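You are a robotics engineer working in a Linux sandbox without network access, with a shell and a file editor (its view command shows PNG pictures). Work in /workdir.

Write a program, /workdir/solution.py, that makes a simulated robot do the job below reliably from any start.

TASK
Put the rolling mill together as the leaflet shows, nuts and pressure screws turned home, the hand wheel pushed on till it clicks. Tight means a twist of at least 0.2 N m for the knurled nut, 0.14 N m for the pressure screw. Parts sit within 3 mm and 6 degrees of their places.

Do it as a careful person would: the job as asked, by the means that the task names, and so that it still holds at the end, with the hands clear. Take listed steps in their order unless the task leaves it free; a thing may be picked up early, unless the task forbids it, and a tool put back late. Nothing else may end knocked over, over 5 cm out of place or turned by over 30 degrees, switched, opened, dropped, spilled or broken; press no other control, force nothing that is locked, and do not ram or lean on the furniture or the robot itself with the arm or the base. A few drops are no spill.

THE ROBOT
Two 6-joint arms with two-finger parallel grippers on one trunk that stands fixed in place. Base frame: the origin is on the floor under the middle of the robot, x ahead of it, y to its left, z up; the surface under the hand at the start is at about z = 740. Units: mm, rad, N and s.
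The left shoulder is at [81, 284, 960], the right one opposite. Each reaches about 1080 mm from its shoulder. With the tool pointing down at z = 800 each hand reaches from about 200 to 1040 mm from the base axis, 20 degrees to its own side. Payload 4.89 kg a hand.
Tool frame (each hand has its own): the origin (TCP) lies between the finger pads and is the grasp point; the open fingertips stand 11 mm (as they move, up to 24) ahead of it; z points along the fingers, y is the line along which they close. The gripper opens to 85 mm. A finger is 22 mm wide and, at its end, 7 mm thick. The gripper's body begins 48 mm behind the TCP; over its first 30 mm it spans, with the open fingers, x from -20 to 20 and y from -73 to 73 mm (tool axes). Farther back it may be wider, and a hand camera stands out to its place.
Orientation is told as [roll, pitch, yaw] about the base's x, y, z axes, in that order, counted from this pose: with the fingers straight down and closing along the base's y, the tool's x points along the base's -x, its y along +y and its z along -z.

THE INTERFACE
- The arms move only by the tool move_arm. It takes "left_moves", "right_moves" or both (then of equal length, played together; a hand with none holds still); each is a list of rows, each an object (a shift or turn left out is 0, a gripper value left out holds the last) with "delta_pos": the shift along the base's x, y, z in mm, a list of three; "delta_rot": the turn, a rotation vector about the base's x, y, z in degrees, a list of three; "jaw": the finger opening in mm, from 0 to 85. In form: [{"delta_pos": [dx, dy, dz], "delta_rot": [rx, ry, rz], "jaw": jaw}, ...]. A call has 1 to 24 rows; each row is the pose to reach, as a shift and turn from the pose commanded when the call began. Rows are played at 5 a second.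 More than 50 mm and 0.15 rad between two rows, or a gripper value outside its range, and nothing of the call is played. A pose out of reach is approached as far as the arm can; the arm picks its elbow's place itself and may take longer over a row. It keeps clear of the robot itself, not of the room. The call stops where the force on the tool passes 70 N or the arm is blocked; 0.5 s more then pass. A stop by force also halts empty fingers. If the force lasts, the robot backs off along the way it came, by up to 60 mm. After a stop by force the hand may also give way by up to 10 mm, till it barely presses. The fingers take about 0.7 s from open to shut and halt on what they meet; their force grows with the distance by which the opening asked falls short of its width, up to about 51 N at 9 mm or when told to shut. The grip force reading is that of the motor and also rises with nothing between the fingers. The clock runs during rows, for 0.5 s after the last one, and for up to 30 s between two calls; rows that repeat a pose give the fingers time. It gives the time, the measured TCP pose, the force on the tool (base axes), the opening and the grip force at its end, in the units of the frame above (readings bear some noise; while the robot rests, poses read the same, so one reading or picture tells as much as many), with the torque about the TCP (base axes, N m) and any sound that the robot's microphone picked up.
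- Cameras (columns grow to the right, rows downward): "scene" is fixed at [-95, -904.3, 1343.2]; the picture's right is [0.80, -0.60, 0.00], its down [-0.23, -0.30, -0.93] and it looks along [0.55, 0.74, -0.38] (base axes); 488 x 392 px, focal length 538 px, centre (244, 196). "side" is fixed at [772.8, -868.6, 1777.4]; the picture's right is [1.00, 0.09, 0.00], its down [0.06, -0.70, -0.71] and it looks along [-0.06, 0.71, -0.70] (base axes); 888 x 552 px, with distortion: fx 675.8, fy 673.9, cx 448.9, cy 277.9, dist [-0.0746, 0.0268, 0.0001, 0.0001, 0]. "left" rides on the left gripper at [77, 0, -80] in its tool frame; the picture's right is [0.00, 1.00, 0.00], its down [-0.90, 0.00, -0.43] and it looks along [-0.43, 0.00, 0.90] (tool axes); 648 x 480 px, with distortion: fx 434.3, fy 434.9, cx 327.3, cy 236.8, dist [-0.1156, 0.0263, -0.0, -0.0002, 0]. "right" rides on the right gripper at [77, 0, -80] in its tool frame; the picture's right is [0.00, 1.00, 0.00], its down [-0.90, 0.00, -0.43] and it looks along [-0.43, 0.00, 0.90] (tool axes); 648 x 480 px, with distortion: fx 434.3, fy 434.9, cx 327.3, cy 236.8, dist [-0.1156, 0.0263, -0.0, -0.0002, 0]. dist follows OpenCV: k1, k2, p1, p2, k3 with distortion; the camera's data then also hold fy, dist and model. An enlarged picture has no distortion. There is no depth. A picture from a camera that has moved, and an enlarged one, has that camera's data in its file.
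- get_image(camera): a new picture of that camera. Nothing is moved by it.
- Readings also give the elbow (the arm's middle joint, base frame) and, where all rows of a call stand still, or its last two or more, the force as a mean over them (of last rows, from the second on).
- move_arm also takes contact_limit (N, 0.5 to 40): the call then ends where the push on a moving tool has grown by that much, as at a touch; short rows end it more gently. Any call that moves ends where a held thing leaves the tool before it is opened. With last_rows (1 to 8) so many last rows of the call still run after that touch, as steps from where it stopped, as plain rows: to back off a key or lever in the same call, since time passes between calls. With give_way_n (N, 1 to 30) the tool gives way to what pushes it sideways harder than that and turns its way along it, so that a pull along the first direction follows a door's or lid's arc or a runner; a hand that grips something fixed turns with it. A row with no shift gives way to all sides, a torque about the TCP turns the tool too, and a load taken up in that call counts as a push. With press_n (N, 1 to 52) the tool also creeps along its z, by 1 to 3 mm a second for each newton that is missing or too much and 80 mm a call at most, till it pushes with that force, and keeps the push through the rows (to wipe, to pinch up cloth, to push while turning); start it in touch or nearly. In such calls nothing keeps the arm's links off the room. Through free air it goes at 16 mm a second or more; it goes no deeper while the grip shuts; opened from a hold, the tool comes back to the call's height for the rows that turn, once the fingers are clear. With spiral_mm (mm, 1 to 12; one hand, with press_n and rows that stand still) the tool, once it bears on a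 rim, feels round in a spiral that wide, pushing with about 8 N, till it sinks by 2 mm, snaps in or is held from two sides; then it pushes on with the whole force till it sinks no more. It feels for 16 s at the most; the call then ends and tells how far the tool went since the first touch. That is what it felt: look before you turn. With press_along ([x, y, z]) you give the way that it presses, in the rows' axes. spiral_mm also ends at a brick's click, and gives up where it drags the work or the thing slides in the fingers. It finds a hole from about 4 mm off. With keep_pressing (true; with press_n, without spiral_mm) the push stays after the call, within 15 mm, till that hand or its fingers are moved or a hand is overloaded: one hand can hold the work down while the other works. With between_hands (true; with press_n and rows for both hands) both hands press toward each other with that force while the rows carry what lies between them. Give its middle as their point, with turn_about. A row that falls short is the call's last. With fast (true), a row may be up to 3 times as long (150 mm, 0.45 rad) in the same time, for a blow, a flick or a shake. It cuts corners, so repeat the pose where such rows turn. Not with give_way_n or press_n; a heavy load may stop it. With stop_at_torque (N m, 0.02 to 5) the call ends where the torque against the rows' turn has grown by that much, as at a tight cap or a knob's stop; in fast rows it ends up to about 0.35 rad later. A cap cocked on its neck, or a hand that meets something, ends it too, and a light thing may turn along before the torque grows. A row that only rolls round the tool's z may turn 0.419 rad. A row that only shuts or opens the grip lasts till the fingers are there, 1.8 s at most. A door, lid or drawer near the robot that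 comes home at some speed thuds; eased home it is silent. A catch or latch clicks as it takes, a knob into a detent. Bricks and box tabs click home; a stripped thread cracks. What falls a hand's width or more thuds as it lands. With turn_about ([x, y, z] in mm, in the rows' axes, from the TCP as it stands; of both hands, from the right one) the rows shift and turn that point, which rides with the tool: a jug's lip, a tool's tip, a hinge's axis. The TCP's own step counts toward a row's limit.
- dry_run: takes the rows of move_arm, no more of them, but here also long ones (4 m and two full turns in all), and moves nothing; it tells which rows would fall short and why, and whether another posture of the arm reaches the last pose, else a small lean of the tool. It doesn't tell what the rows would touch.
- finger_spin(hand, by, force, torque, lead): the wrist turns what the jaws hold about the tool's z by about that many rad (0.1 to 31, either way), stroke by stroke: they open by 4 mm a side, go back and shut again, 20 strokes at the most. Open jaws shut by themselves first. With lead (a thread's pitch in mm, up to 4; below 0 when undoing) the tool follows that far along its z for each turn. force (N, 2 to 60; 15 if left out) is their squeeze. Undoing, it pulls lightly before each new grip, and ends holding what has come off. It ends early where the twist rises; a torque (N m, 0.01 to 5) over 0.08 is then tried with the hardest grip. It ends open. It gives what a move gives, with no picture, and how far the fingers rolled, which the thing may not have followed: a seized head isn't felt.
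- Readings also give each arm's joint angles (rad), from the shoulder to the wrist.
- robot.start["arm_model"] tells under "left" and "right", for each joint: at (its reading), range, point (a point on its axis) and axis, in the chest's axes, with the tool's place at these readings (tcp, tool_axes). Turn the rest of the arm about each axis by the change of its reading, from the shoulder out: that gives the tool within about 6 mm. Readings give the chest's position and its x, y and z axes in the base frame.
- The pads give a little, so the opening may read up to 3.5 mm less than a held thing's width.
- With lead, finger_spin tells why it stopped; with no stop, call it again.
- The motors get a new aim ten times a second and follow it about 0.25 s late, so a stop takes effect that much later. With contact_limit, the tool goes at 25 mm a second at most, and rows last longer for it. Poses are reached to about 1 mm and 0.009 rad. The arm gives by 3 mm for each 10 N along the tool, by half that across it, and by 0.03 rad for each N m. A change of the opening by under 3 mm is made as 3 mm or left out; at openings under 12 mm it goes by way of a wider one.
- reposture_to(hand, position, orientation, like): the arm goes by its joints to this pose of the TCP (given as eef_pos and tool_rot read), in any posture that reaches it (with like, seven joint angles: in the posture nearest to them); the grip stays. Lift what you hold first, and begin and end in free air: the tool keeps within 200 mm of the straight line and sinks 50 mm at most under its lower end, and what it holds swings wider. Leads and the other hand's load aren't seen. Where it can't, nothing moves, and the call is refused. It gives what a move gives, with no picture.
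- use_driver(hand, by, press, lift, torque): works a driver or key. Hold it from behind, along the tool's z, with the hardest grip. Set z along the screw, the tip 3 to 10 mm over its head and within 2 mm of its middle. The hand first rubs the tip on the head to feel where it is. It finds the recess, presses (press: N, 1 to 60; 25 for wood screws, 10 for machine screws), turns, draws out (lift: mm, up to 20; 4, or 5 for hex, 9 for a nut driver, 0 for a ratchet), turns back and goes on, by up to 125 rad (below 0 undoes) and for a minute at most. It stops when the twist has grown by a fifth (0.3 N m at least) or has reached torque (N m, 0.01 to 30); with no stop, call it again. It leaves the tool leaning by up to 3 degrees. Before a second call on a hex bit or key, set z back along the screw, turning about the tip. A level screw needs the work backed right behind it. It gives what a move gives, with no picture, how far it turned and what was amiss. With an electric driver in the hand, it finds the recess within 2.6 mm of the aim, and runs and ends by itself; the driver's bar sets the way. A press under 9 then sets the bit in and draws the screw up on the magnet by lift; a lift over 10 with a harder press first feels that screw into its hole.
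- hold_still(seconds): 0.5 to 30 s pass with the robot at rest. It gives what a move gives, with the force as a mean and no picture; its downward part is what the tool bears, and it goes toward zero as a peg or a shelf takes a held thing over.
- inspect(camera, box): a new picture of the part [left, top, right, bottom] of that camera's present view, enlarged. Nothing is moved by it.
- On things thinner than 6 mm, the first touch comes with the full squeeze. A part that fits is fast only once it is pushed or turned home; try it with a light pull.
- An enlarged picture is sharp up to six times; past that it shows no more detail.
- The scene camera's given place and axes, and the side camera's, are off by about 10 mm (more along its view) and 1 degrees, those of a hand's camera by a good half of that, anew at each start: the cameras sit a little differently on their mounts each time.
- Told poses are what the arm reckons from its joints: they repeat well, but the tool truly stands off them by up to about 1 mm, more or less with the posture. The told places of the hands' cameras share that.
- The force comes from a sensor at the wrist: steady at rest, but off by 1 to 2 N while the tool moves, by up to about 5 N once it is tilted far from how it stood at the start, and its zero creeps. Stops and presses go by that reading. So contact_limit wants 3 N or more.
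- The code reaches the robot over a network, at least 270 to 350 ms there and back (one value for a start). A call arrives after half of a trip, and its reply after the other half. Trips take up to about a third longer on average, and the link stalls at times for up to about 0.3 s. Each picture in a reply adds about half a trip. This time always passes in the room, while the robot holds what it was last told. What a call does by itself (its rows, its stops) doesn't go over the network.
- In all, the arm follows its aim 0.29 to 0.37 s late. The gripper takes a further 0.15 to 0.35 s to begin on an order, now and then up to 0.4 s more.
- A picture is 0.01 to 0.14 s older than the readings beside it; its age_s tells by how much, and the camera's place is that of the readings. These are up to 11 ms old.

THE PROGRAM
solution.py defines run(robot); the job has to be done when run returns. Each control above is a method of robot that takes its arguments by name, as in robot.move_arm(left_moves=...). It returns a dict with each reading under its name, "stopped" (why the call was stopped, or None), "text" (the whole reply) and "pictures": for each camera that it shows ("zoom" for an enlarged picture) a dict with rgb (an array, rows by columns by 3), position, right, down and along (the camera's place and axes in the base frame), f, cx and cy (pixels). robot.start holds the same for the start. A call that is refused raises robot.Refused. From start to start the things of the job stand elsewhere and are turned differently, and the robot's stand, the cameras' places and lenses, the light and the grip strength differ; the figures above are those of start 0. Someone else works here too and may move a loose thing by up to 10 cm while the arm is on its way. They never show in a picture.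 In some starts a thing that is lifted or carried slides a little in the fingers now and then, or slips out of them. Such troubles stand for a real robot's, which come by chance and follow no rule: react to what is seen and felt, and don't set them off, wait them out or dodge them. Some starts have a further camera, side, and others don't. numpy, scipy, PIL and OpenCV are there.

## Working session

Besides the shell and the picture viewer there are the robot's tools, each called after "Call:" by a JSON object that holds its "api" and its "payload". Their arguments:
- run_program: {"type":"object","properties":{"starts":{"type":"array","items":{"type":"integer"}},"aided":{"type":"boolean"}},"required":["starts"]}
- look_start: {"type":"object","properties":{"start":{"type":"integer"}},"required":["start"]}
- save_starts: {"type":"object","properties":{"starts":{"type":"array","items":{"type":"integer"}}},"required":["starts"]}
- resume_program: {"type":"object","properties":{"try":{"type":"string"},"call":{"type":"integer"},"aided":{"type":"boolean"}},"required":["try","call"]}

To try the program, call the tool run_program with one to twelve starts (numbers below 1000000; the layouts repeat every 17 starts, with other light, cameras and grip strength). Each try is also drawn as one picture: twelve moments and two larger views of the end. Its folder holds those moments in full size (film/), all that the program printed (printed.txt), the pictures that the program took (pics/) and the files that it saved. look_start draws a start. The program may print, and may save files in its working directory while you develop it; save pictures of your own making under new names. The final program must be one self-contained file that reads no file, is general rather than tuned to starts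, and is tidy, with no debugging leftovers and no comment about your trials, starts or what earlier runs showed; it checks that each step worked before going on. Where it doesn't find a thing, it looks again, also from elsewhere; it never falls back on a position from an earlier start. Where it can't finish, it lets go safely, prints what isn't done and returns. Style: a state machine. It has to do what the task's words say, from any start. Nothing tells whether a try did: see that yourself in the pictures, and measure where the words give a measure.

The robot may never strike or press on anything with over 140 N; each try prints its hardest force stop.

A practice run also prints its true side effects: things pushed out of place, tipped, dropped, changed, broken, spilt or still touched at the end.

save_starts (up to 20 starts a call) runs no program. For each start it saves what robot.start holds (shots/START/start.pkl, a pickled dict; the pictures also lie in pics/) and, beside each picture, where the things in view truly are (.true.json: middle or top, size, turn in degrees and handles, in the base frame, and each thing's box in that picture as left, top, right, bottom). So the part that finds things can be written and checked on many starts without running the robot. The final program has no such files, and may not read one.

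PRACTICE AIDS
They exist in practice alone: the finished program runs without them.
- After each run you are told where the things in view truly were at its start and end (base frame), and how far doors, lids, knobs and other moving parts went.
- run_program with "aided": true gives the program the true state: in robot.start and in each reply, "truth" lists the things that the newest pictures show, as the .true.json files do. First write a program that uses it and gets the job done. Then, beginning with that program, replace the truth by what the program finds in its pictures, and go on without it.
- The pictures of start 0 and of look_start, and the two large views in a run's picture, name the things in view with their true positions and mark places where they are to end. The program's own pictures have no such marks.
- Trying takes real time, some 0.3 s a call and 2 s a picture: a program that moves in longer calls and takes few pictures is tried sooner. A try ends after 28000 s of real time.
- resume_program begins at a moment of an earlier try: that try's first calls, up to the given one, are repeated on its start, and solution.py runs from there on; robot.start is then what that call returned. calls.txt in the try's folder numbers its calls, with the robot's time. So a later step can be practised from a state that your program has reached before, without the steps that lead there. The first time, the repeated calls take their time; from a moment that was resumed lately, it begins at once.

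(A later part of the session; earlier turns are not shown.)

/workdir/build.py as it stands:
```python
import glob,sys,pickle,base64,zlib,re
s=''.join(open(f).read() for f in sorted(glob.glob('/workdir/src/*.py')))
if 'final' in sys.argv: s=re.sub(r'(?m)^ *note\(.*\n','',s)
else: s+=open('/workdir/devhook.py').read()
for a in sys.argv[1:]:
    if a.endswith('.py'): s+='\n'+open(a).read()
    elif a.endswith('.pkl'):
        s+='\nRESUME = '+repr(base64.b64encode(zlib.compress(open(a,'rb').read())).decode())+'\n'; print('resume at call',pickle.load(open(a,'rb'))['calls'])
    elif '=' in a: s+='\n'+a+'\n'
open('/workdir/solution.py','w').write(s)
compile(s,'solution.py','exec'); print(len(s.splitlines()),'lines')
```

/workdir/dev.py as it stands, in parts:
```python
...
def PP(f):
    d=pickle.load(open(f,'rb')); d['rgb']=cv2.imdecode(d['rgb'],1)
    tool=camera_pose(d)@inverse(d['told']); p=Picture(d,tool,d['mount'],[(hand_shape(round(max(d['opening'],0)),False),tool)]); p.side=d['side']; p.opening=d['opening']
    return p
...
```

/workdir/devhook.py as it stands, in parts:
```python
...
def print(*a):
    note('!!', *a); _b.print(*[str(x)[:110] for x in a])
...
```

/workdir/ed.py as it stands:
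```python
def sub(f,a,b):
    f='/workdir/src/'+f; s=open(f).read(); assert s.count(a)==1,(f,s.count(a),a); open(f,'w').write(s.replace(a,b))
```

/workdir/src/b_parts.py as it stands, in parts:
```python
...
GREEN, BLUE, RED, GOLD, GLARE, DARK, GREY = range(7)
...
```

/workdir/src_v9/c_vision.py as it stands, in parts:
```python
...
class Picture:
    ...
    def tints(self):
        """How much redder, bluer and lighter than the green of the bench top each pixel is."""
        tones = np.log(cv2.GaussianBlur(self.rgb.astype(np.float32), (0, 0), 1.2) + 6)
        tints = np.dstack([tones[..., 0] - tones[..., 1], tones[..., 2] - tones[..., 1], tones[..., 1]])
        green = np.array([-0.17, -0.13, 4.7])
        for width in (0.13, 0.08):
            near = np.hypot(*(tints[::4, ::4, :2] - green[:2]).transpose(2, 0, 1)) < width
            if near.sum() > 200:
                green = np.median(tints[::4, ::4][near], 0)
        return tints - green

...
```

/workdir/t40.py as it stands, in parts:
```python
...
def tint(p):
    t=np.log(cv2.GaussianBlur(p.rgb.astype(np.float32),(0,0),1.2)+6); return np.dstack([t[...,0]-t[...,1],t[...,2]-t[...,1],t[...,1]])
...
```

```bash
cd /workdir && export OMP_NUM_THREADS=1 OPENBLAS_NUM_THREADS=1; python3 - <<'E'
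from ed import sub
sub('c_vision.py','''        """How much redder, bluer and lighter than the green of the bench top each pixel is."""
''','''        """How much redder, bluer and lighter than the green of the bench top each pixel is, whatever the cast."""
''')
sub('c_vision.py','''        green = np.array([-0.17, -0.13, 4.7])
        for width in (0.13, 0.08):
            near = np.hypot(*(tints[::4, ::4, :2] - green[:2]).transpose(2, 0, 1)) < width
            if near.sum() > 200:
                green = np.median(tints[::4, ::4][near], 0)
''','''        green, samples = np.array([-0.14, -0.14, 4.7]), tints[::4, ::4].reshape(-1, 3)
        for cast in (0.42, 0.16, 0.11):
            red, blue, _ = (samples - green).T
            near = (np.abs(red + blue) < 0.11) & (np.abs(red - blue) < cast)
            if near.sum() > 200:
                green = np.median(samples[near], 0)
''')
E
cat > t41.py <<'E'
from t40 import *
import sys
def old(p):
    t=tint(p); g=np.array([-0.17,-0.13,4.7])
    for w in (.13,.08):
        near=np.hypot(*(t[::4,::4,:2]-g[:2]).transpose(2,0,1))<w
        if near.sum()>200: g=np.median(t[::4,::4][near],0)
    return g
rng=np.random.default_rng(0); D=[];C=[]
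fs=sorted(glob.glob('runs/03[2-7]*/p*.pkl')); fs=[fs[i] for i in rng.choice(len(fs),700,replace=False)]
for f in fs:
    p=PP(f); g=(tint(p)-p.tints)[0,0]; D.append(np.r_[g-old(p),(p.paints==GREEN).mean()])
    k=rng.choice([-.12,.12]); q=PP(f); q.rgb=np.clip((p.rgb+6.)*np.exp([k,0,-k])-6,0,255).astype(np.uint8)
    C.append(((tint(q)-q.tints)[0,0]-g-[k,-k,0]))
D=np.array(D); C=np.array(C); e=np.hypot(D[:,0],D[:,1])
print('vs old',np.percentile(e,[50,90,99]),np.percentile(abs(D[:,2]),[50,90,99]))
for i in np.argsort(-e)[:10]: print(fs[i][5:],D[i])
c=np.hypot(C[:,0],C[:,1]); print('cast',np.percentile(c,[50,90,99,100]),[fs[i][5:] for i in np.argsort(-c)[:4]])
E
python3 t41.py; sed -i 's|^runs=.*|runs=sorted(glob.glob("runs/03[2-7]*")+glob.glob("runs/054*"))[int(sys.argv[1])::2]|' t37.py; (python3 t37.py 0 > /tmp/a.txt 2>&1 & python3 t37.py 1 > /tmp/b.txt 2>&1; wait); cat /tmp/a.txt /tmp/b.txt | sort | cut -c1-150
```

```text
vs old [0. 0. 0.] [0.   0.   0.02]
035_start210/p028.pkl [ 0.09 -0.11  0.07  0.54]
032_start110/p000.pkl [-0.05 -0.    0.02  0.3 ]
034_start127/p015.pkl [ 0.    0.   -0.03  0.58]
032_start107/p026.pkl [ 0.    0.   -0.02  0.43]
036_start223/p015.pkl [ 0.   -0.   -0.02  0.56]
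035_start217/p026.pkl [ 0.   -0.   -0.06  0.5 ]
035_start210/p006.pkl [-0.   -0.    0.02  0.44]
036_start221/p000.pkl [ 0.   -0.   -0.01  0.37]
035_start219/p190.pkl [ 0.   -0.   -0.01  0.57]
036_start229/p054.pkl [0.   0.   0.   0.34]
cast [0.01 0.01 0.01 0.03] ['032_start110/p000.pkl', '032_start110/p070.pkl', '035_start210/p144.pkl', '035_start206/p083.pkl']
032_start102 8 lacking [] 25 [(0.6, 0.7), (1.8, 0.71)] wheel [0]
032_start105 8 lacking [] 25 [(1.5, 0.7), (0.5, 0.63)] wheel [0]
032_start107 8 lacking [] 25 [(1.5, 0.69), (1.5, 0.76)] wheel [0]
032_start110 7 lacking [] 25 [(1.4, 0.66), (2.4, 0.65)] wheel [0]
032_start112 8 lacking [] 25 [(1.7, 0.67), (1.5, 0.61)] wheel [0]
032_start113 8 lacking [] 25 [(0.5, 0.75), (0.9, 0.6)] wheel [0]
032_start116 8 lacking [] 25 [(0.9, 0.8), (0.5, 0.61)] wheel [-180]
032_start118 8 lacking [] 25 [(1.3, 0.66), (1.3, 0.75)] wheel [0]
034_start113 8 lacking [] 25 [(0.5, 0.74), (0.9, 0.61)] wheel [0]
034_start119 8 lacking [] 25 [(0.9, 0.69), (0.5, 0.7)] wheel [0]
034_start122 8 lacking [] 25 [(1.8, 0.67), (0.6, 0.66)] wheel [0]
034_start127 7 lacking [] 25 [(1.1, 0.66), (1.0, 0.63)] wheel [0]
035_start205 8 lacking [] 25 [(0.5, 0.63), (0.7, 0.66)] wheel [0]
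035_start206 8 lacking [] 25 [(1.1, 0.67), (1.5, 0.58)] wheel [0]
035_start208 8 lacking [] 25 [(0.8, 0.79), (2.2, 0.61)] wheel [0]
035_start210 18 lacking [] 25 [(1.9, 0.67), (1.6, 0.86)] wheel [0]
035_start211 8 lacking [] 25 [(1.7, 0.6), (2.0, 0.7)] wheel [0]
035_start213 8 lacking [] 25 [(1.2, 0.76), (1.5, 0.74)] wheel [0]
035_start215 8 lacking [] 25 [(2.4, 0.75), (2.3, 0.63)] wheel [0]
035_start216 8 lacking [] 25 [(0.9, 0.7), (0.7, 0.64)] wheel [0]
035_start217 8 lacking [] 25 [(1.3, 0.64), (1.1, 0.72)] wheel [0]
035_start219 8 lacking [] 25 [(3.2, 0.69), (1.1, 0.62)] wheel [0]
036_start221 8 lacking [] 25 [(1.5, 0.71), (0.6, 0.67)] wheel [0]
036_start223 8 lacking [] 25 [(0.7, 0.67), (0.9, 0.56)] wheel [0]
036_start224 8 lacking [] 25 [(1.6, 0.67), (1.7, 0.62)] wheel [0]
036_start226 8 lacking [] 25 [(0.7, 0.63), (1.1, 0.69)] wheel [0]
036_start228 8 lacking [] 25 [(1.0, 0.62), (1.0, 0.73)] wheel [180]
036_start229 7 lacking [] 25 [(1.9, 0.67), (1.7, 0.63)] wheel [0]
036_start230 8 lacking [] 25 [(0.8, 0.69), (1.1, 0.76)] wheel [0]
036_start231 8 lacking [] 25 [(2.1, 0.68), (2.8, 0.57)] wheel [0]
036_start235 8 lacking [] 25 [(0.6, 0.79), (0.8, 0.66)] wheel [0]
036_start236 8 lacking [] 25 [(0.7, 0.71), (1.1, 0.67)] wheel [0]
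054_start420 9 lacking [] 25 [(0.5, 0.67), (1.2, 0.68)] wheel [0]
```

```bash
cd /workdir && export OMP_NUM_THREADS=1 OPENBLAS_NUM_THREADS=1; python3 build.py final && python3 lint.py; awk 'length>120' solution.py; grep -n "note(\|open(" solution.py; (python3 t11.py 0 1 2 3 4 5 6 7 8 > /tmp/a.txt 2>&1 & python3 t11.py 9 10 11 12 13 14 15 16 > /tmp/b.txt 2>&1; wait); cat /tmp/a.txt /tmp/b.txt | cut -c1-200; rm -rf src_v10; cp -r src src_v10; cp solution.py final_v10.py; df -h /workdir | tail -1
```

```text
2508 lines
unused def __post_init__
triple blanks []
note False
0 [20 The rolling mill is put together.] 1778 rows 28 s
1 [20 The rolling mill is put together.] 1760 rows 37 s
2 X13:0s [20 The rolling mill is put together.] 1963 rows 42 s
3 X19:0s [20 The rolling mill is put together.] 1559 rows 32 s
4 X3:0s X9:0s [20 The rolling mill is put together.] 1974 rows 37 s
5 X0:0s X19:0s [20 The rolling mill is put together.] 1444 rows 28 s
6 X19:0s [20 The rolling mill is put together.] 1627 rows 34 s
7 [20 The rolling mill is put together.] 1966 rows 48 s
8 [20 The rolling mill is put together.] 2024 rows 50 s
9 X4:0s X4:1s [20 The rolling mill is put together.] 1902 rows 37 s
10 X9:0s X19:0s [20 The rolling mill is put together.] 1579 rows 35 s
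11 X13:0s [20 The rolling mill is put together.] 1733 rows 38 s
12 X19:0s [20 The rolling mill is put together.] 1575 rows 31 s
13 [20 The rolling mill is put together.] 1736 rows 37 s
14 X19:0s [20 The rolling mill is put together.] 1497 rows 32 s
15 [20 The rolling mill is put together.] 1810 rows 37 s
16 [20 The rolling mill is put together.] 1735 rows 36 s
/dev/vda        252G  9.3G   72G  12% /
```

Call:
{"api": "run_program", "payload": {"starts": [510,511,512,513,514,515,516,517,518,519,520,521]}}

```text
start 510: the program ran to its end; ended at 1905 s after 427 calls; force stops 0; side effects: none; picture: runs/063_start510/film.png
truly, at the start (base frame, mm): saddle bearing middle [531.0, 238.0, 750.0], turned -106.0 degrees; saddle bearing middle [516.0, 298.0, 750.0], turned -116.0 degrees; double bearing middle [611.0, 347.0, 760.0], turned -81.0 degrees; double bearing middle [897.0, 327.0, 760.0], turned 12.0 degrees; arch bearing middle [838.0, 159.0, 756.0], turned -93.0 degrees; arch bearing middle [704.0, 203.0, 756.0], turned -90.0 degrees; long roller middle [707.0, -239.0, 768.0], turned 0.0 degrees; short roller middle [793.0, -224.0, 768.0], turned -180.0 degrees; bridge plate middle [685.0, 421.0, 746.0], turned -18.0 degrees; bridge plate middle [516.0, 395.0, 746.0], turned 164.0 degrees; feed table middle [506.0, 141.0, 756.0], turned -46.0 degrees; feed table middle [548.0, -20.0, 756.0], turned 142.0 degrees; gear guard middle [841.0, 441.0, 799.0], turned 134.0 degrees; knurled nut middle [477.0, -107.0, 747.0], turned -65.0 degrees; knurled nut middle [871.0, -28.0, 747.0], turned -56.0 degrees; knurled nut middle [617.0, 289.0, 747.0], turned 4.0 degrees
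truly, at the end (base frame, mm): saddle bearing middle [700.0, -2.0, 792.0], turned -90.0 degrees; saddle bearing middle [700.0, 103.0, 792.0], turned -90.0 degrees; double bearing middle [700.0, 102.0, 822.0], turned -90.0 degrees; double bearing middle [700.0, -2.0, 822.0], turned 90.0 degrees; arch bearing middle [700.0, 102.0, 859.0], turned -90.0 degrees; arch bearing middle [700.0, -2.0, 859.0], turned 90.0 degrees; long roller middle [700.0, 47.0, 802.0], turned 0.0 degrees; short roller middle [700.0, 61.0, 843.0], turned 180.0 degrees; bridge plate middle [700.0, 101.0, 883.0], turned -90.0 degrees; bridge plate middle [699.0, -2.0, 883.0], turned 90.0 degrees; feed table middle [762.0, 50.0, 812.0], turned -90.0 degrees; feed table middle [638.0, 50.0, 812.0], turned 90.0 degrees; gear guard middle [700.0, 135.0, 813.0], turned -90.0 degrees; knurled nut middle [735.0, -2.0, 896.0], turned -21.0 degrees; knurled nut middle [665.0, -2.0, 896.0], turned -90.0 degrees; knurled nut middle [735.0, 102.0, 896.0], turned -10.0 degrees
The rolling mill is put together.

start 511: the program ran to its end; ended at 1350 s after 449 calls; force stops 0; side effects: none; picture: runs/063_start511/film.png
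truly, at the start (base frame, mm): saddle bearing middle [679.0, 257.0, 750.0], turned -82.0 degrees; saddle bearing middle [759.0, 402.0, 750.0], turned -95.0 degrees; double bearing middle [692.0, 35.0, 760.0], turned -12.0 degrees; double bearing middle [736.0, 473.0, 760.0], turned -53.0 degrees; arch bearing middle [750.0, 304.0, 756.0], turned -91.0 degrees; arch bearing middle [848.0, 332.0, 756.0], turned -55.0 degrees; long roller middle [857.0, -190.0, 768.0], turned 0.0 degrees; short roller middle [943.0, -174.0, 768.0], turned -180.0 degrees; bridge plate middle [699.0, 137.0, 746.0], turned -9.0 degrees; bridge plate middle [681.0, 567.0, 746.0], turned -7.0 degrees; feed table middle [755.0, -70.0, 756.0], turned -66.0 degrees; feed table middle [738.0, -156.0, 756.0], turned -75.0 degrees; gear guard middle [896.0, 453.0, 799.0], turned 118.0 degrees; knurled nut middle [983.0, 6.0, 747.0], turned -54.0 degrees; knurled nut middle [822.0, -20.0, 747.0], turned 131.0 degrees; knurled nut middle [845.0, 246.0, 747.0], turned -153.0 degrees
truly, at the end (base frame, mm): saddle bearing middle [731.0, 235.0, 750.0], turned -83.0 degrees; saddle bearing middle [759.0, 402.0, 750.0], turned -95.0 degrees; double bearing middle [692.0, 35.0, 760.0], turned -12.0 degrees; double bearing middle [736.0, 473.0, 760.0], turned -53.0 degrees; arch bearing middle [750.0, 304.0, 756.0], turned -91.0 degrees; arch bearing middle [848.0, 332.0, 756.0], turned -55.0 degrees; long roller middle [857.0, -190.0, 768.0], turned 0.0 degrees; short roller middle [943.0, -174.0, 768.0], turned -180.0 degrees; bridge plate middle [699.0, 137.0, 746.0], turned -9.0 degrees; bridge plate middle [681.0, 567.0, 746.0], turned -7.0 degrees; feed table middle [755.0, -70.0, 756.0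], turned -66.0 degrees; feed table middle [738.0, -156.0, 756.0], turned -75.0 degrees; gear guard middle [896.0, 453.0, 799.0], turned 118.0 degrees; knurled nut middle [983.0, 6.0, 747.0], turned -54.0 degrees; knurled nut middle [822.0, -20.0, 747.0], turned 131.0 degrees; knurled nut middle [845.0, 246.0, 747.0], turned -153.0 degrees
Setback: the fingers met something over the saddle bearing
Setback: the saddle bearing is not seen where it was
Setback: the fingers met something over the saddle bearing
Setback: the fingers met something over the saddle bearing
Setback: the fingers met something over the saddle bearing
Setback: the fingers met something over the saddle bearing
Setback: the fingers met something over the saddle bearing
Setback: the fingers met something over the saddle bearing
Setback: the fingers met something over the saddle bearing
Setback: the fingers met something over the saddle bearing
Setback: the fingers met something over the saddle bearing
Setback: the fingers met something over the saddle bearing
Setback: the fingers met something over the saddle bearing
Setback: the fingers met something over the saddle bearing
Setback: the fingers met something over the saddle bearing
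Not done: saddle bearing, saddle bearing, long roller, double bearing, double bearing, short roller, arch bearing, arch bearing, bridge plate, bridge plate, knurled nut, knurled nut, knurled nut, knurled nut, pressure screw, pressure screw, feed table, feed table, gear guard, hand wheel

start 512: the program ran to its end; ended at 2070 s after 478 calls; force stops 0; side effects: none; picture: runs/063_start512/film.png
truly, at the start (base frame, mm): saddle bearing middle [664.0, 157.0, 750.0], turned -90.0 degrees; saddle bearing middle [634.0, 242.0, 750.0], turned -97.0 degrees; double bearing middle [952.0, 69.0, 760.0], turned -160.0 degrees; double bearing middle [729.0, 426.0, 760.0], turned 59.0 degrees; arch bearing middle [932.0, 243.0, 756.0], turned -72.0 degrees; arch bearing middle [798.0, 276.0, 756.0], turned -76.0 degrees; long roller middle [807.0, -190.0, 768.0], turned 0.0 degrees; short roller middle [893.0, -174.0, 768.0], turned -180.0 degrees; bridge plate middle [616.0, 479.0, 746.0], turned 41.0 degrees; bridge plate middle [794.0, 565.0, 746.0], turned -109.0 degrees; feed table middle [694.0, -90.0, 756.0], turned -2.0 degrees; feed table middle [668.0, -367.0, 756.0], turned 75.0 degrees; gear guard middle [817.0, 366.0, 799.0], turned 73.0 degrees; knurled nut middle [923.0, -4.0, 747.0], turned -78.0 degrees; knurled nut middle [636.0, 349.0, 747.0], turned -131.0 degrees; knurled nut middle [861.0, -24.0, 747.0], turned 46.0 degrees
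truly, at the end (base frame, mm): saddle bearing middle [800.0, 48.0, 792.0], turned -90.0 degrees; saddle bearing middle [800.0, 152.0, 792.0], turned -90.0 degrees; double bearing middle [800.0, 48.0, 822.0], turned 90.0 degrees; double bearing middle [800.0, 152.0, 822.0], turned 90.0 degrees; arch bearing middle [800.0, 152.0, 859.0], turned -90.0 degrees; arch bearing middle [800.0, 48.0, 859.0], turned -90.0 degrees; long roller middle [800.0, 96.0, 802.0], turned 0.0 degrees; short roller middle [800.0, 111.0, 843.0], turned 0.0 degrees; bridge plate middle [800.0, 152.0, 883.0], turned 90.0 degrees; bridge plate middle [800.0, 48.0, 883.0], turned 90.0 degrees; feed table middle [862.0, 100.0, 812.0], turned 90.0 degrees; feed table middle [738.0, 100.0, 812.0], turned -90.0 degrees; gear guard middle [800.0, 185.0, 813.0], turned -90.0 degrees; knurled nut middle [765.0, 48.0, 896.0], turned -122.0 degrees; knurled nut middle [835.0, 152.0, 896.0], turned -132.0 degrees; knurled nut middle [765.0, 152.0, 896.0], turned 69.0 degrees
Setback: the double bearing did not reach the table
The rolling mill is put together.

start 513: the program ran to its end; ended at 2159 s after 550 calls; force stops 0; side effects: none; picture: runs/063_start513/film.png
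truly, at the start (base frame, mm): saddle bearing middle [374.0, 213.0, 750.0], turned -104.0 degrees; saddle bearing middle [383.0, 408.0, 750.0], turned -70.0 degrees; double bearing middle [364.0, 1.0, 760.0], turned 47.0 degrees; double bearing middle [486.0, 283.0, 760.0], turned 87.0 degrees; arch bearing middle [554.0, 287.0, 756.0], turned -103.0 degrees; arch bearing middle [519.0, 399.0, 756.0], turned -99.0 degrees; long roller middle [557.0, -190.0, 768.0], turned 0.0 degrees; short roller middle [643.0, -174.0, 768.0], turned -180.0 degrees; bridge plate middle [627.0, 573.0, 746.0], turned -83.0 degrees; bridge plate middle [473.0, 528.0, 746.0], turned -37.0 degrees; feed table middle [432.0, -116.0, 756.0], turned -163.0 degrees; feed table middle [493.0, -375.0, 756.0], turned 0.0 degrees; gear guard middle [383.0, 337.0, 799.0], turned -176.0 degrees; knurled nut middle [418.0, 132.0, 747.0], turned -78.0 degrees; knurled nut middle [372.0, 109.0, 747.0], turned -110.0 degrees; knurled nut middle [567.0, -57.0, 747.0], turned 176.0 degrees
truly, at the end (base frame, mm): saddle bearing middle [550.0, 152.0, 792.0], turned -90.0 degrees; saddle bearing middle [550.0, 47.0, 792.0], turned -90.0 degrees; double bearing middle [550.0, 152.0, 822.0], turned 90.0 degrees; double bearing middle [550.0, 48.0, 822.0], turned 90.0 degrees; arch bearing middle [550.0, 48.0, 859.0], turned -90.0 degrees; arch bearing middle [550.0, 152.0, 859.0], turned -90.0 degrees; long roller middle [550.0, 96.0, 802.0], turned 0.0 degrees; short roller middle [550.0, 111.0, 843.0], turned 180.0 degrees; bridge plate middle [551.0, 48.0, 883.0], turned -89.0 degrees; bridge plate middle [551.0, 152.0, 883.0], turned -89.0 degrees; feed table middle [612.0, 100.0, 812.0],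 turned -90.0 degrees; feed table middle [488.0, 100.0, 812.0], turned 90.0 degrees; gear guard middle [550.0, 185.0, 813.0], turned -90.0 degrees; knurled nut middle [585.0, 48.0, 896.0], turned -68.0 degrees; knurled nut middle [585.0, 152.0, 896.0], turned -92.0 degrees; knurled nut middle [515.0, 48.0, 896.0], turned -46.0 degrees
Setback: the left arm was stopped on its way: stopped in row 5 (left hand): the held thing left the tool; the commanded pose is now the measured one
Setback: the bridge plate did not come up
Setback: the pressure screw did not reach the table
Setback: the left arm was stopped on its way: stopped in row 9 (left hand): the held thing left the tool; the commanded pose is now the measured one
The rolling mill is put together.

start 514: the program ran to its end; ended at 2014 s after 479 calls; force stops 0; side effects: none; picture: runs/063_start514/film.png
truly, at the start (base frame, mm): saddle bearing middle [681.0, 318.0, 750.0], turned -63.0 degrees; saddle bearing middle [551.0, 261.0, 750.0], turned -60.0 degrees; double bearing middle [850.0, 413.0, 760.0], turned 20.0 degrees; double bearing middle [550.0, 430.0, 760.0], turned 93.0 degrees; arch bearing middle [679.0, 203.0, 756.0], turned -111.0 degrees; arch bearing middle [775.0, 312.0, 756.0], turned -80.0 degrees; long roller middle [757.0, -240.0, 768.0], turned 0.0 degrees; short roller middle [843.0, -224.0, 768.0], turned -180.0 degrees; bridge plate middle [733.0, 424.0, 746.0], turned 57.0 degrees; bridge plate middle [575.0, 523.0, 746.0], turned -67.0 degrees; feed table middle [679.0, -215.0, 756.0], turned -93.0 degrees; feed table middle [596.0, 28.0, 756.0], turned -30.0 degrees; gear guard middle [599.0, 101.0, 799.0], turned 94.0 degrees; knurled nut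 middle [883.0, 82.0, 747.0], turned 89.0 degrees; knurled nut middle [913.0, -131.0, 747.0], turned -151.0 degrees; knurled nut middle [863.0, 182.0, 747.0], turned -7.0 degrees
truly, at the end (base frame, mm): saddle bearing middle [750.0, 102.0, 792.0], turned -90.0 degrees; saddle bearing middle [750.0, -2.0, 792.0], turned -90.0 degrees; double bearing middle [750.0, 102.0, 822.0], turned 90.0 degrees; double bearing middle [750.0, -3.0, 822.0], turned -90.0 degrees; arch bearing middle [750.0, -3.0, 859.0], turned -90.0 degrees; arch bearing middle [750.0, 102.0, 859.0], turned -90.0 degrees; long roller middle [750.0, 46.0, 802.0], turned 0.0 degrees; short roller middle [750.0, 60.0, 843.0], turned 180.0 degrees; bridge plate middle [750.0, 102.0, 883.0], turned 90.0 degrees; bridge plate middle [750.0, -2.0, 883.0], turned -90.0 degrees; feed table middle [812.0, 50.0, 812.0], turned 90.0 degrees; feed table middle [688.0, 50.0, 812.0], turned -90.0 degrees; gear guard middle [750.0, 136.0, 813.0], turned -90.0 degrees; knurled nut middle [785.0, 102.0, 896.0], turned 64.0 degrees; knurled nut middle [715.0, -2.0, 896.0], turned -180.0 degrees; knurled nut middle [785.0, -2.0, 896.0], turned 13.0 degrees
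The rolling mill is put together.

start 515: the program ran to its end; ended at 1798 s after 406 calls; force stops 0; side effects: none; picture: runs/063_start515/film.png
truly, at the start (base frame, mm): saddle bearing middle [303.0, 191.0, 750.0], turned -82.0 degrees; saddle bearing middle [340.0, 340.0, 750.0], turned -88.0 degrees; double bearing middle [367.0, 29.0, 760.0], turned 125.0 degrees; double bearing middle [650.0, 76.0, 760.0], turned 12.0 degrees; arch bearing middle [632.0, 184.0, 756.0], turned -124.0 degrees; arch bearing middle [403.0, 234.0, 756.0], turned -99.0 degrees; long roller middle [507.0, -240.0, 768.0], turned 0.0 degrees; short roller middle [593.0, -224.0, 768.0], turned -180.0 degrees; bridge plate middle [698.0, 370.0, 746.0], turned 141.0 degrees; bridge plate middle [477.0, 432.0, 746.0], turned 82.0 degrees; feed table middle [396.0, -76.0, 756.0], turned -169.0 degrees; feed table middle [420.0, -161.0, 756.0], turned -55.0 degrees; gear guard middle [460.0, 310.0, 799.0], turned 13.0 degrees; knurled nut middle [344.0, 86.0, 747.0], turned 175.0 degrees; knurled nut middle [288.0, 18.0, 747.0], turned 15.0 degrees; knurled nut middle [485.0, 207.0, 747.0], turned -36.0 degrees
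truly, at the end (base frame, mm): saddle bearing middle [500.0, -2.0, 792.0], turned -90.0 degrees; saddle bearing middle [500.0, 102.0, 792.0], turned -90.0 degrees; double bearing middle [500.0, -2.0, 822.0], turned 90.0 degrees; double bearing middle [500.0, 102.0, 822.0], turned 90.0 degrees; arch bearing middle [500.0, -2.0, 859.0], turned -90.0 degrees; arch bearing middle [500.0, 102.0, 859.0], turned -90.0 degrees; long roller middle [500.0, 46.0, 802.0], turned 0.0 degrees; short roller middle [500.0, 61.0, 843.0], turned 180.0 degrees; bridge plate middle [500.0, -2.0, 883.0], turned 90.0 degrees; bridge plate middle [501.0, 101.0, 883.0], turned 90.0 degrees; feed table middle [438.0, 50.0, 812.0], turned -90.0 degrees; feed table middle [562.0, 50.0, 812.0], turned -90.0 degrees; gear guard middle [500.0, 136.0, 813.0], turned -90.0 degrees; knurled nut middle [465.0, 102.0, 896.0], turned -173.0 degrees; knurled nut middle [535.0, -2.0, 896.0], turned 48.0 degrees; knurled nut middle [535.0, 102.0, 896.0], turned -16.0 degrees
Setback: the saddle bearing is not seen where it was
The rolling mill is put together.

start 516: the program ran to its end; ended at 1970 s after 487 calls; force stops 0; side effects: none; picture: runs/063_start516/film.png
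truly, at the start (base frame, mm): saddle bearing middle [423.0, 144.0, 750.0], turned -71.0 degrees; saddle bearing middle [442.0, 275.0, 750.0], turned -54.0 degrees; double bearing middle [534.0, 258.0, 760.0], turned 148.0 degrees; double bearing middle [462.0, 427.0, 760.0], turned 146.0 degrees; arch bearing middle [735.0, 133.0, 756.0], turned -74.0 degrees; arch bearing middle [613.0, 203.0, 756.0], turned -84.0 degrees; long roller middle [607.0, -239.0, 768.0], turned 0.0 degrees; short roller middle [693.0, -224.0, 768.0], turned -180.0 degrees; bridge plate middle [712.0, 434.0, 746.0], turned -154.0 degrees; bridge plate middle [601.0, 457.0, 746.0], turned -61.0 degrees; feed table middle [460.0, -121.0, 756.0], turned -89.0 degrees; feed table middle [439.0, -254.0, 756.0], turned 87.0 degrees; gear guard middle [598.0, 331.0, 799.0], turned -76.0 degrees; knurled nut middle [501.0, 41.0, 747.0], turned 97.0 degrees; knurled nut middle [510.0, -244.0, 747.0], turned 58.0 degrees; knurled nut middle [385.0, 212.0, 747.0], turned 131.0 degrees
truly, at the end (base frame, mm): saddle bearing middle [600.0, -2.0, 792.0], turned -90.0 degrees; saddle bearing middle [600.0, 102.0, 792.0], turned -90.0 degrees; double bearing middle [600.0, -2.0, 822.0], turned 90.0 degrees; double bearing middle [600.0, 102.0, 822.0], turned 90.0 degrees; arch bearing middle [600.0, 102.0, 859.0], turned 90.0 degrees; arch bearing middle [600.0, -2.0, 859.0], turned -90.0 degrees; long roller middle [600.0, 46.0, 802.0], turned 0.0 degrees; short roller middle [600.0, 60.0, 843.0], turned 180.0 degrees; bridge plate middle [600.0, 102.0, 883.0], turned -90.0 degrees; bridge plate middle [599.0, -1.0, 883.0], turned -90.0 degrees; feed table middle [662.0, 50.0, 812.0], turned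 -90.0 degrees; feed table middle [538.0, 50.0, 812.0], turned 90.0 degrees; gear guard middle [600.0, 136.0, 813.0], turned -89.0 degrees; knurled nut middle [565.0, -2.0, 896.0], turned 82.0 degrees; knurled nut middle [565.0, 102.0, 896.0], turned 87.0 degrees; knurled nut middle [635.0, -2.0, 896.0], turned 104.0 degrees
Setback: the pressure screw has not caught its thread
Setback: the pressure screw has not caught its thread
Setback: the pressure screw has not caught its thread
The rolling mill is put together.

start 517: the program ran to its end; ended at 1941 s after 455 calls; force stops 0; side effects: none; picture: runs/063_start517/film.png
truly, at the start (base frame, mm): saddle bearing middle [575.0, 225.0, 750.0], turned -75.0 degrees; saddle bearing middle [566.0, 352.0, 750.0], turned -92.0 degrees; double bearing middle [697.0, 312.0, 760.0], turned 148.0 degrees; double bearing middle [992.0, 391.0, 760.0], turned -40.0 degrees; arch bearing middle [782.0, 260.0, 756.0], turned -122.0 degrees; arch bearing middle [777.0, 366.0, 756.0], turned -86.0 degrees; long roller middle [757.0, -190.0, 768.0], turned 0.0 degrees; short roller middle [843.0, -174.0, 768.0], turned -180.0 degrees; bridge plate middle [607.0, 413.0, 746.0], turned 84.0 degrees; bridge plate middle [782.0, 575.0, 746.0], turned 125.0 degrees; feed table middle [747.0, -45.0, 756.0], turned 172.0 degrees; feed table middle [998.0, -240.0, 756.0], turned 180.0 degrees; gear guard middle [701.0, 431.0, 799.0], turned 88.0 degrees; knurled nut middle [568.0, 127.0, 747.0], turned 151.0 degrees; knurled nut middle [624.0, -162.0, 747.0], turned -102.0 degrees; knurled nut middle [899.0, 2.0, 747.0], turned -160.0 degrees
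truly, at the end (base frame, mm): saddle bearing middle [750.0, 47.0, 792.0], turned -90.0 degrees; saddle bearing middle [750.0, 152.0, 792.0], turned -90.0 degrees; double bearing middle [750.0, 152.0, 822.0], turned 90.0 degrees; double bearing middle [750.0, 48.0, 822.0], turned -90.0 degrees; arch bearing middle [750.0, 47.0, 859.0], turned -90.0 degrees; arch bearing middle [750.0, 152.0, 859.0], turned -90.0 degrees; long roller middle [750.0, 96.0, 802.0], turned 0.0 degrees; short roller middle [750.0, 110.0, 843.0], turned 180.0 degrees; bridge plate middle [750.0, 151.0, 883.0], turned 90.0 degrees; bridge plate middle [750.0, 48.0, 883.0], turned -90.0 degrees; feed table middle [812.0, 100.0, 812.0], turned 90.0 degrees; feed table middle [688.0, 100.0, 812.0], turned -90.0 degrees; gear guard middle [750.0, 185.0, 813.0], turned -90.0 degrees; knurled nut middle [785.0, 48.0, 896.0], turned 156.0 degrees; knurled nut middle [715.0, 152.0, 896.0], turned -90.0 degrees; knurled nut middle [715.0, 48.0, 896.0], turned 152.0 degrees
The rolling mill is put together.

start 518: the program ran to its end; ended at 2450 s after 638 calls; force stops 0; side effects: none; picture: runs/063_start518/film.png
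truly, at the start (base frame, mm): saddle bearing middle [604.0, 257.0, 750.0], turned -75.0 degrees; saddle bearing middle [681.0, 257.0, 750.0], turned -111.0 degrees; double bearing middle [634.0, 175.0, 760.0], turned 26.0 degrees; double bearing middle [624.0, 482.0, 760.0], turned 75.0 degrees; arch bearing middle [825.0, 241.0, 756.0], turned -118.0 degrees; arch bearing middle [842.0, 322.0, 756.0], turned -91.0 degrees; long roller middle [807.0, -240.0, 768.0], turned 0.0 degrees; short roller middle [893.0, -224.0, 768.0], turned -180.0 degrees; bridge plate middle [756.0, 385.0, 746.0], turned -102.0 degrees; bridge plate middle [774.0, 498.0, 746.0], turned -29.0 degrees; feed table middle [933.0, -92.0, 756.0], turned -152.0 degrees; feed table middle [640.0, -192.0, 756.0], turned 122.0 degrees; gear guard middle [894.0, 418.0, 799.0], turned 143.0 degrees; knurled nut middle [772.0, 310.0, 747.0], turned 145.0 degrees; knurled nut middle [847.0, -66.0, 747.0], turned -109.0 degrees; knurled nut middle [922.0, 53.0, 747.0], turned 25.0 degrees
truly, at the end (base frame, mm): saddle bearing middle [800.0, 102.0, 792.0], turned -90.0 degrees; saddle bearing middle [800.0, -3.0, 792.0], turned -90.0 degrees; double bearing middle [800.0, 102.0, 822.0], turned 90.0 degrees; double bearing middle [800.0, -3.0, 822.0], turned -90.0 degrees; arch bearing middle [800.0, 102.0, 859.0], turned -90.0 degrees; arch bearing middle [800.0, -3.0, 859.0], turned -90.0 degrees; long roller middle [800.0, 46.0, 802.0], turned 0.0 degrees; short roller middle [800.0, 60.0, 843.0], turned -180.0 degrees; bridge plate middle [801.0, 102.0, 883.0], turned -89.0 degrees; bridge plate middle [799.0, -3.0, 883.0], turned -90.0 degrees; feed table middle [738.0, 50.0, 812.0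], turned -90.0 degrees; feed table middle [862.0, 50.0, 812.0], turned 90.0 degrees; gear guard middle [800.0, 135.0, 813.0], turned -90.0 degrees; knurled nut middle [835.0, 102.0, 896.0], turned 133.0 degrees; knurled nut middle [765.0, 102.0, 896.0], turned 151.0 degrees; knurled nut middle [765.0, -2.0, 896.0], turned -171.0 degrees
Setback: row 1 steps farther than a row can; nothing moved
Setback: the knurled nut did not come up
Setback: the pressure screw did not come up
The rolling mill is put together.

start 519: the program ran to its end; ended at 2059 s after 488 calls; force stops 0; side effects: none; picture: runs/063_start519/film.png
truly, at the start (base frame, mm): saddle bearing middle [655.0, 223.0, 750.0], turned -124.0 degrees; saddle bearing middle [677.0, 363.0, 750.0], turned -93.0 degrees; double bearing middle [998.0, 101.0, 760.0], turned 22.0 degrees; double bearing middle [639.0, 579.0, 760.0], turned -20.0 degrees; arch bearing middle [869.0, 246.0, 756.0], turned -90.0 degrees; arch bearing middle [757.0, 385.0, 756.0], turned -91.0 degrees; long roller middle [857.0, -189.0, 768.0], turned 0.0 degrees; short roller middle [943.0, -174.0, 768.0], turned -180.0 degrees; bridge plate middle [953.0, 493.0, 746.0], turned 84.0 degrees; bridge plate middle [804.0, 553.0, 746.0], turned 121.0 degrees; feed table middle [733.0, 147.0, 756.0], turned 85.0 degrees; feed table middle [733.0, -113.0, 756.0], turned -116.0 degrees; gear guard middle [669.0, 476.0, 799.0], turned -39.0 degrees; knurled nut middle [823.0, 349.0, 747.0], turned 39.0 degrees; knurled nut middle [875.0, 316.0, 747.0], turned 109.0 degrees; knurled nut middle [719.0, 257.0, 747.0], turned -18.0 degrees
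truly, at the end (base frame, mm): saddle bearing middle [850.0, 48.0, 792.0], turned -90.0 degrees; saddle bearing middle [850.0, 153.0, 792.0], turned -90.0 degrees; double bearing middle [850.0, 153.0, 822.0], turned -90.0 degrees; double bearing middle [850.0, 48.0, 822.0], turned -90.0 degrees; arch bearing middle [850.0, 48.0, 859.0], turned 90.0 degrees; arch bearing middle [850.0, 152.0, 859.0], turned -90.0 degrees; long roller middle [850.0, 97.0, 802.0], turned 0.0 degrees; short roller middle [850.0, 111.0, 843.0], turned 0.0 degrees; bridge plate middle [850.0, 152.0, 883.0], turned 90.0 degrees; bridge plate middle [850.0, 48.0, 883.0], turned -89.0 degrees; feed table middle [788.0, 100.0, 812.0], turned 90.0 degrees; feed table middle [912.0, 100.0, 812.0], turned -90.0 degrees; gear guard middle [850.0, 185.0, 813.0], turned -90.0 degrees; knurled nut middle [885.0, 152.0, 896.0], turned 26.0 degrees; knurled nut middle [885.0, 48.0, 896.0], turned 99.0 degrees; knurled nut middle [815.0, 152.0, 896.0], turned -35.0 degrees
Setback: the feed table can't be fitted as it is held
The rolling mill is put together.

start 520: the program ran to its end; ended at 1912 s after 430 calls; force stops 0; side effects: none; picture: runs/063_start520/film.png
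truly, at the start (base frame, mm): saddle bearing middle [390.0, 236.0, 750.0], turned -62.0 degrees; saddle bearing middle [496.0, 387.0, 750.0], turned -101.0 degrees; double bearing middle [613.0, -38.0, 760.0], turned 31.0 degrees; double bearing middle [577.0, 543.0, 760.0], turned -19.0 degrees; arch bearing middle [522.0, 266.0, 756.0], turned -72.0 degrees; arch bearing middle [546.0, 325.0, 756.0], turned -68.0 degrees; long roller middle [557.0, -190.0, 768.0], turned 0.0 degrees; short roller middle [643.0, -174.0, 768.0], turned -180.0 degrees; bridge plate middle [501.0, 587.0, 746.0], turned 160.0 degrees; bridge plate middle [386.0, 505.0, 746.0], turned -122.0 degrees; feed table middle [526.0, -43.0, 756.0], turned -146.0 degrees; feed table middle [397.0, -121.0, 756.0], turned -31.0 degrees; gear guard middle [401.0, 389.0, 799.0], turned 49.0 degrees; knurled nut middle [368.0, 86.0, 747.0], turned 26.0 degrees; knurled nut middle [416.0, 122.0, 747.0], turned 77.0 degrees; knurled nut middle [331.0, 307.0, 747.0], turned 179.0 degrees
truly, at the end (base frame, mm): saddle bearing middle [550.0, 47.0, 792.0], turned 90.0 degrees; saddle bearing middle [550.0, 152.0, 792.0], turned 90.0 degrees; double bearing middle [550.0, 152.0, 822.0], turned -90.0 degrees; double bearing middle [550.0, 48.0, 822.0], turned -90.0 degrees; arch bearing middle [550.0, 48.0, 859.0], turned -90.0 degrees; arch bearing middle [550.0, 152.0, 859.0], turned -90.0 degrees; long roller middle [550.0, 96.0, 802.0], turned 0.0 degrees; short roller middle [551.0, 110.0, 843.0], turned 180.0 degrees; bridge plate middle [550.0, 48.0, 883.0], turned 90.0 degrees; bridge plate middle [549.0, 152.0, 883.0], turned -90.0 degrees; feed table middle [488.0, 100.0, 812.0], turned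 89.0 degrees; feed table middle [612.0, 100.0, 812.0], turned 90.0 degrees; gear guard middle [550.0, 185.0, 813.0], turned -90.0 degrees; knurled nut middle [515.0, 152.0, 896.0], turned 39.0 degrees; knurled nut middle [515.0, 48.0, 896.0], turned 87.0 degrees; knurled nut middle [585.0, 152.0, 896.0], turned 169.0 degrees
Setback: the fingers missed the saddle bearing
The rolling mill is put together.

start 521: the program ran to its end; ended at 2101 s after 488 calls; force stops 0; side effects: none; picture: runs/063_start521/film.png
truly, at the start (base frame, mm): saddle bearing middle [696.0, 192.0, 750.0], turned -75.0 degrees; saddle bearing middle [592.0, 314.0, 750.0], turned -86.0 degrees; double bearing middle [611.0, 48.0, 760.0], turned -148.0 degrees; double bearing middle [730.0, -86.0, 760.0], turned 161.0 degrees; arch bearing middle [816.0, 222.0, 756.0], turned -95.0 degrees; arch bearing middle [837.0, 335.0, 756.0], turned -63.0 degrees; long roller middle [807.0, -240.0, 768.0], turned 0.0 degrees; short roller middle [893.0, -224.0, 768.0], turned -180.0 degrees; bridge plate middle [686.0, 419.0, 746.0], turned -23.0 degrees; bridge plate middle [799.0, 437.0, 746.0], turned 141.0 degrees; feed table middle [722.0, -469.0, 756.0], turned 148.0 degrees; feed table middle [655.0, -154.0, 756.0], turned 72.0 degrees; gear guard middle [729.0, 286.0, 799.0], turned -60.0 degrees; knurled nut middle [607.0, 392.0, 747.0], turned -44.0 degrees; knurled nut middle [644.0, -250.0, 747.0], turned 97.0 degrees; knurled nut middle [926.0, 75.0, 747.0], turned -33.0 degrees
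truly, at the end (base frame, mm): saddle bearing middle [800.0, -3.0, 792.0], turned -90.0 degrees; saddle bearing middle [800.0, 102.0, 792.0], turned -90.0 degrees; double bearing middle [800.0, 102.0, 822.0], turned -90.0 degrees; double bearing middle [800.0, -2.0, 822.0], turned 90.0 degrees; arch bearing middle [800.0, 102.0, 859.0], turned -90.0 degrees; arch bearing middle [800.0, -2.0, 859.0], turned -90.0 degrees; long roller middle [800.0, 46.0, 802.0], turned 0.0 degrees; short roller middle [801.0, 60.0, 843.0], turned -180.0 degrees; bridge plate middle [800.0, -2.0, 883.0], turned -90.0 degrees; bridge plate middle [799.0, 102.0, 883.0], turned 90.0 degrees; feed table middle [738.0, 50.0, 812.0], turned 90.0 degrees; feed table middle [862.0, 50.0, 812.0], turned 90.0 degrees; gear guard middle [800.0, 135.0, 813.0], turned -90.0 degrees; knurled nut middle [765.0, 102.0, 896.0], turned -79.0 degrees; knurled nut middle [835.0, -2.0, 896.0], turned 118.0 degrees; knurled nut middle [765.0, -2.0, 896.0], turned -50.0 degrees
Setback: the fingers missed the bridge plate
The rolling mill is put together.
```

```bash
cd /workdir; cmp solution.py final_v10.py && echo same; sed -n 1,110p runs/063_start511/calls.txt | cut -c1-170; ls runs/063_start511/pics | grep png | head -60 | tr '\n' ' '
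```

```text
same
1 0.2 s get_image
2 0.8 s get_image
3 3.8 s move_arm
4 6.4 s move_arm
5 6.8 s get_image
6 11.3 s move_arm
7 11.6 s get_image
8 15.0 s move_arm
9 15.4 s get_image
10 18.8 s move_arm
11 19.2 s get_image
12 21.0 s move_arm
13 21.4 s get_image
14 28.5 s move_arm
15 30.5 s move_arm
16 34.5 s move_arm
17 35.0 s get_image
18 38.3 s move_arm
19 38.7 s get_image
20 42.2 s move_arm
21 42.6 s get_image
22 46.0 s move_arm
23 46.4 s get_image
24 50.1 s move_arm
25 50.5 s get_image
26 55.0 s move_arm
27 55.5 s get_image
28 62.6 s move_arm
29 63.0 s get_image
30 67.5 s move_arm
31 67.8 s get_image
32 71.5 s move_arm
33 71.9 s get_image
34 75.2 s move_arm
35 75.5 s get_image
36 80.9 s move_arm
37 81.3 s get_image
38 88.5 s move_arm
39 94.2 s move_arm
40 94.6 s get_image
41 98.9 s move_arm
42 99.3 s get_image
43 106.4 s move_arm
44 110.7 s move_arm
45 111.0 s get_image
46 114.7 s move_arm
47 115.1 s get_image
48 120.7 s move_arm
49 125.6 s move_arm
50 126.0 s get_image
51 129.9 s move_arm
52 130.3 s get_image
53 135.1 s move_arm
54 141.6 s move_arm
55 141.9 s get_image
56 145.2 s move_arm
57 145.7 s get_image
58 150.1 s move_arm
59 150.4 s get_image
60 154.1 s move_arm
61 154.5 s get_image
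62 159.1 s move_arm
63 159.5 s get_image
64 163.2 s move_arm
65 166.5 s move_arm
66 168.7 s move_arm
67 169.1 s get_image
68 174.7 s move_arm
69 178.1 s move_arm
70 178.4 s get_image
71 181.9 s move_arm
72 182.3 s get_image
73 185.5 s move_arm
74 185.9 s get_image
75 189.1 s move_arm
76 189.5 s get_image
77 192.3 s move_arm
78 192.7 s get_image
79 198.0 s move_arm
80 198.4 s get_image
81 207.4 s move_arm
82 213.8 s move_arm
83 214.2 s get_image
84 220.5 s move_arm
85 220.9 s get_image
86 232.4 s move_arm
87 236.6 s move_arm
88 237.0 s get_image
89 239.5 s move_arm
90 239.9 s get_image
91 242.6 s move_arm
92 242.9 s get_image
93 246.1 s move_arm
94 246.6 s get_image
95 250.2 s move_arm
96 250.6 s get_image
97 254.2 s move_arm
98 254.6 s get_image
99 258.2 s move_arm
100 258.6 s get_image
101 262.3 s move_arm
102 262.7 s get_image
103 268.8 s move_arm
104 269.2 s get_image
105 277.0 s move_arm
106 282.6 s move_arm
107 283.0 s get_image
108 288.3 s move_arm
109 288.7 s get_image
110 299.1 s move_arm
000_left.png 000_right.png 000_scene.png 000_side.png 001_left.png 002_right.png 006_right.png 008_right.png 011_right.png 014_right.png 016_right.png 022_left.png 024_left.png 027_left.png 029_left.png 032_left.png 034_left.png 038_left.png 040_left.png 043_left.png 046_left.png 049_left.png 054_right.png 056_right.png 061_left.png 064_left.png 068_left.png 070_left.png 074_left.png 077_left.png 079_left.png 082_left.png 084_left.png 089_left.png 093_left.png 095_left.png 098_left.png 100_left.png 102_left.png 105_left.png 109_right.png 111_right.png 115_left.png 117_left.png 119_left.png 122_left.png 124_left.png 126_left.png 128_left.png 131_left.png 133_left.png 137_right.png 139_right.png 143_left.png 147_left.png 151_left.png 153_left.png 155_left.png 157_left.png 160_left.png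 
```

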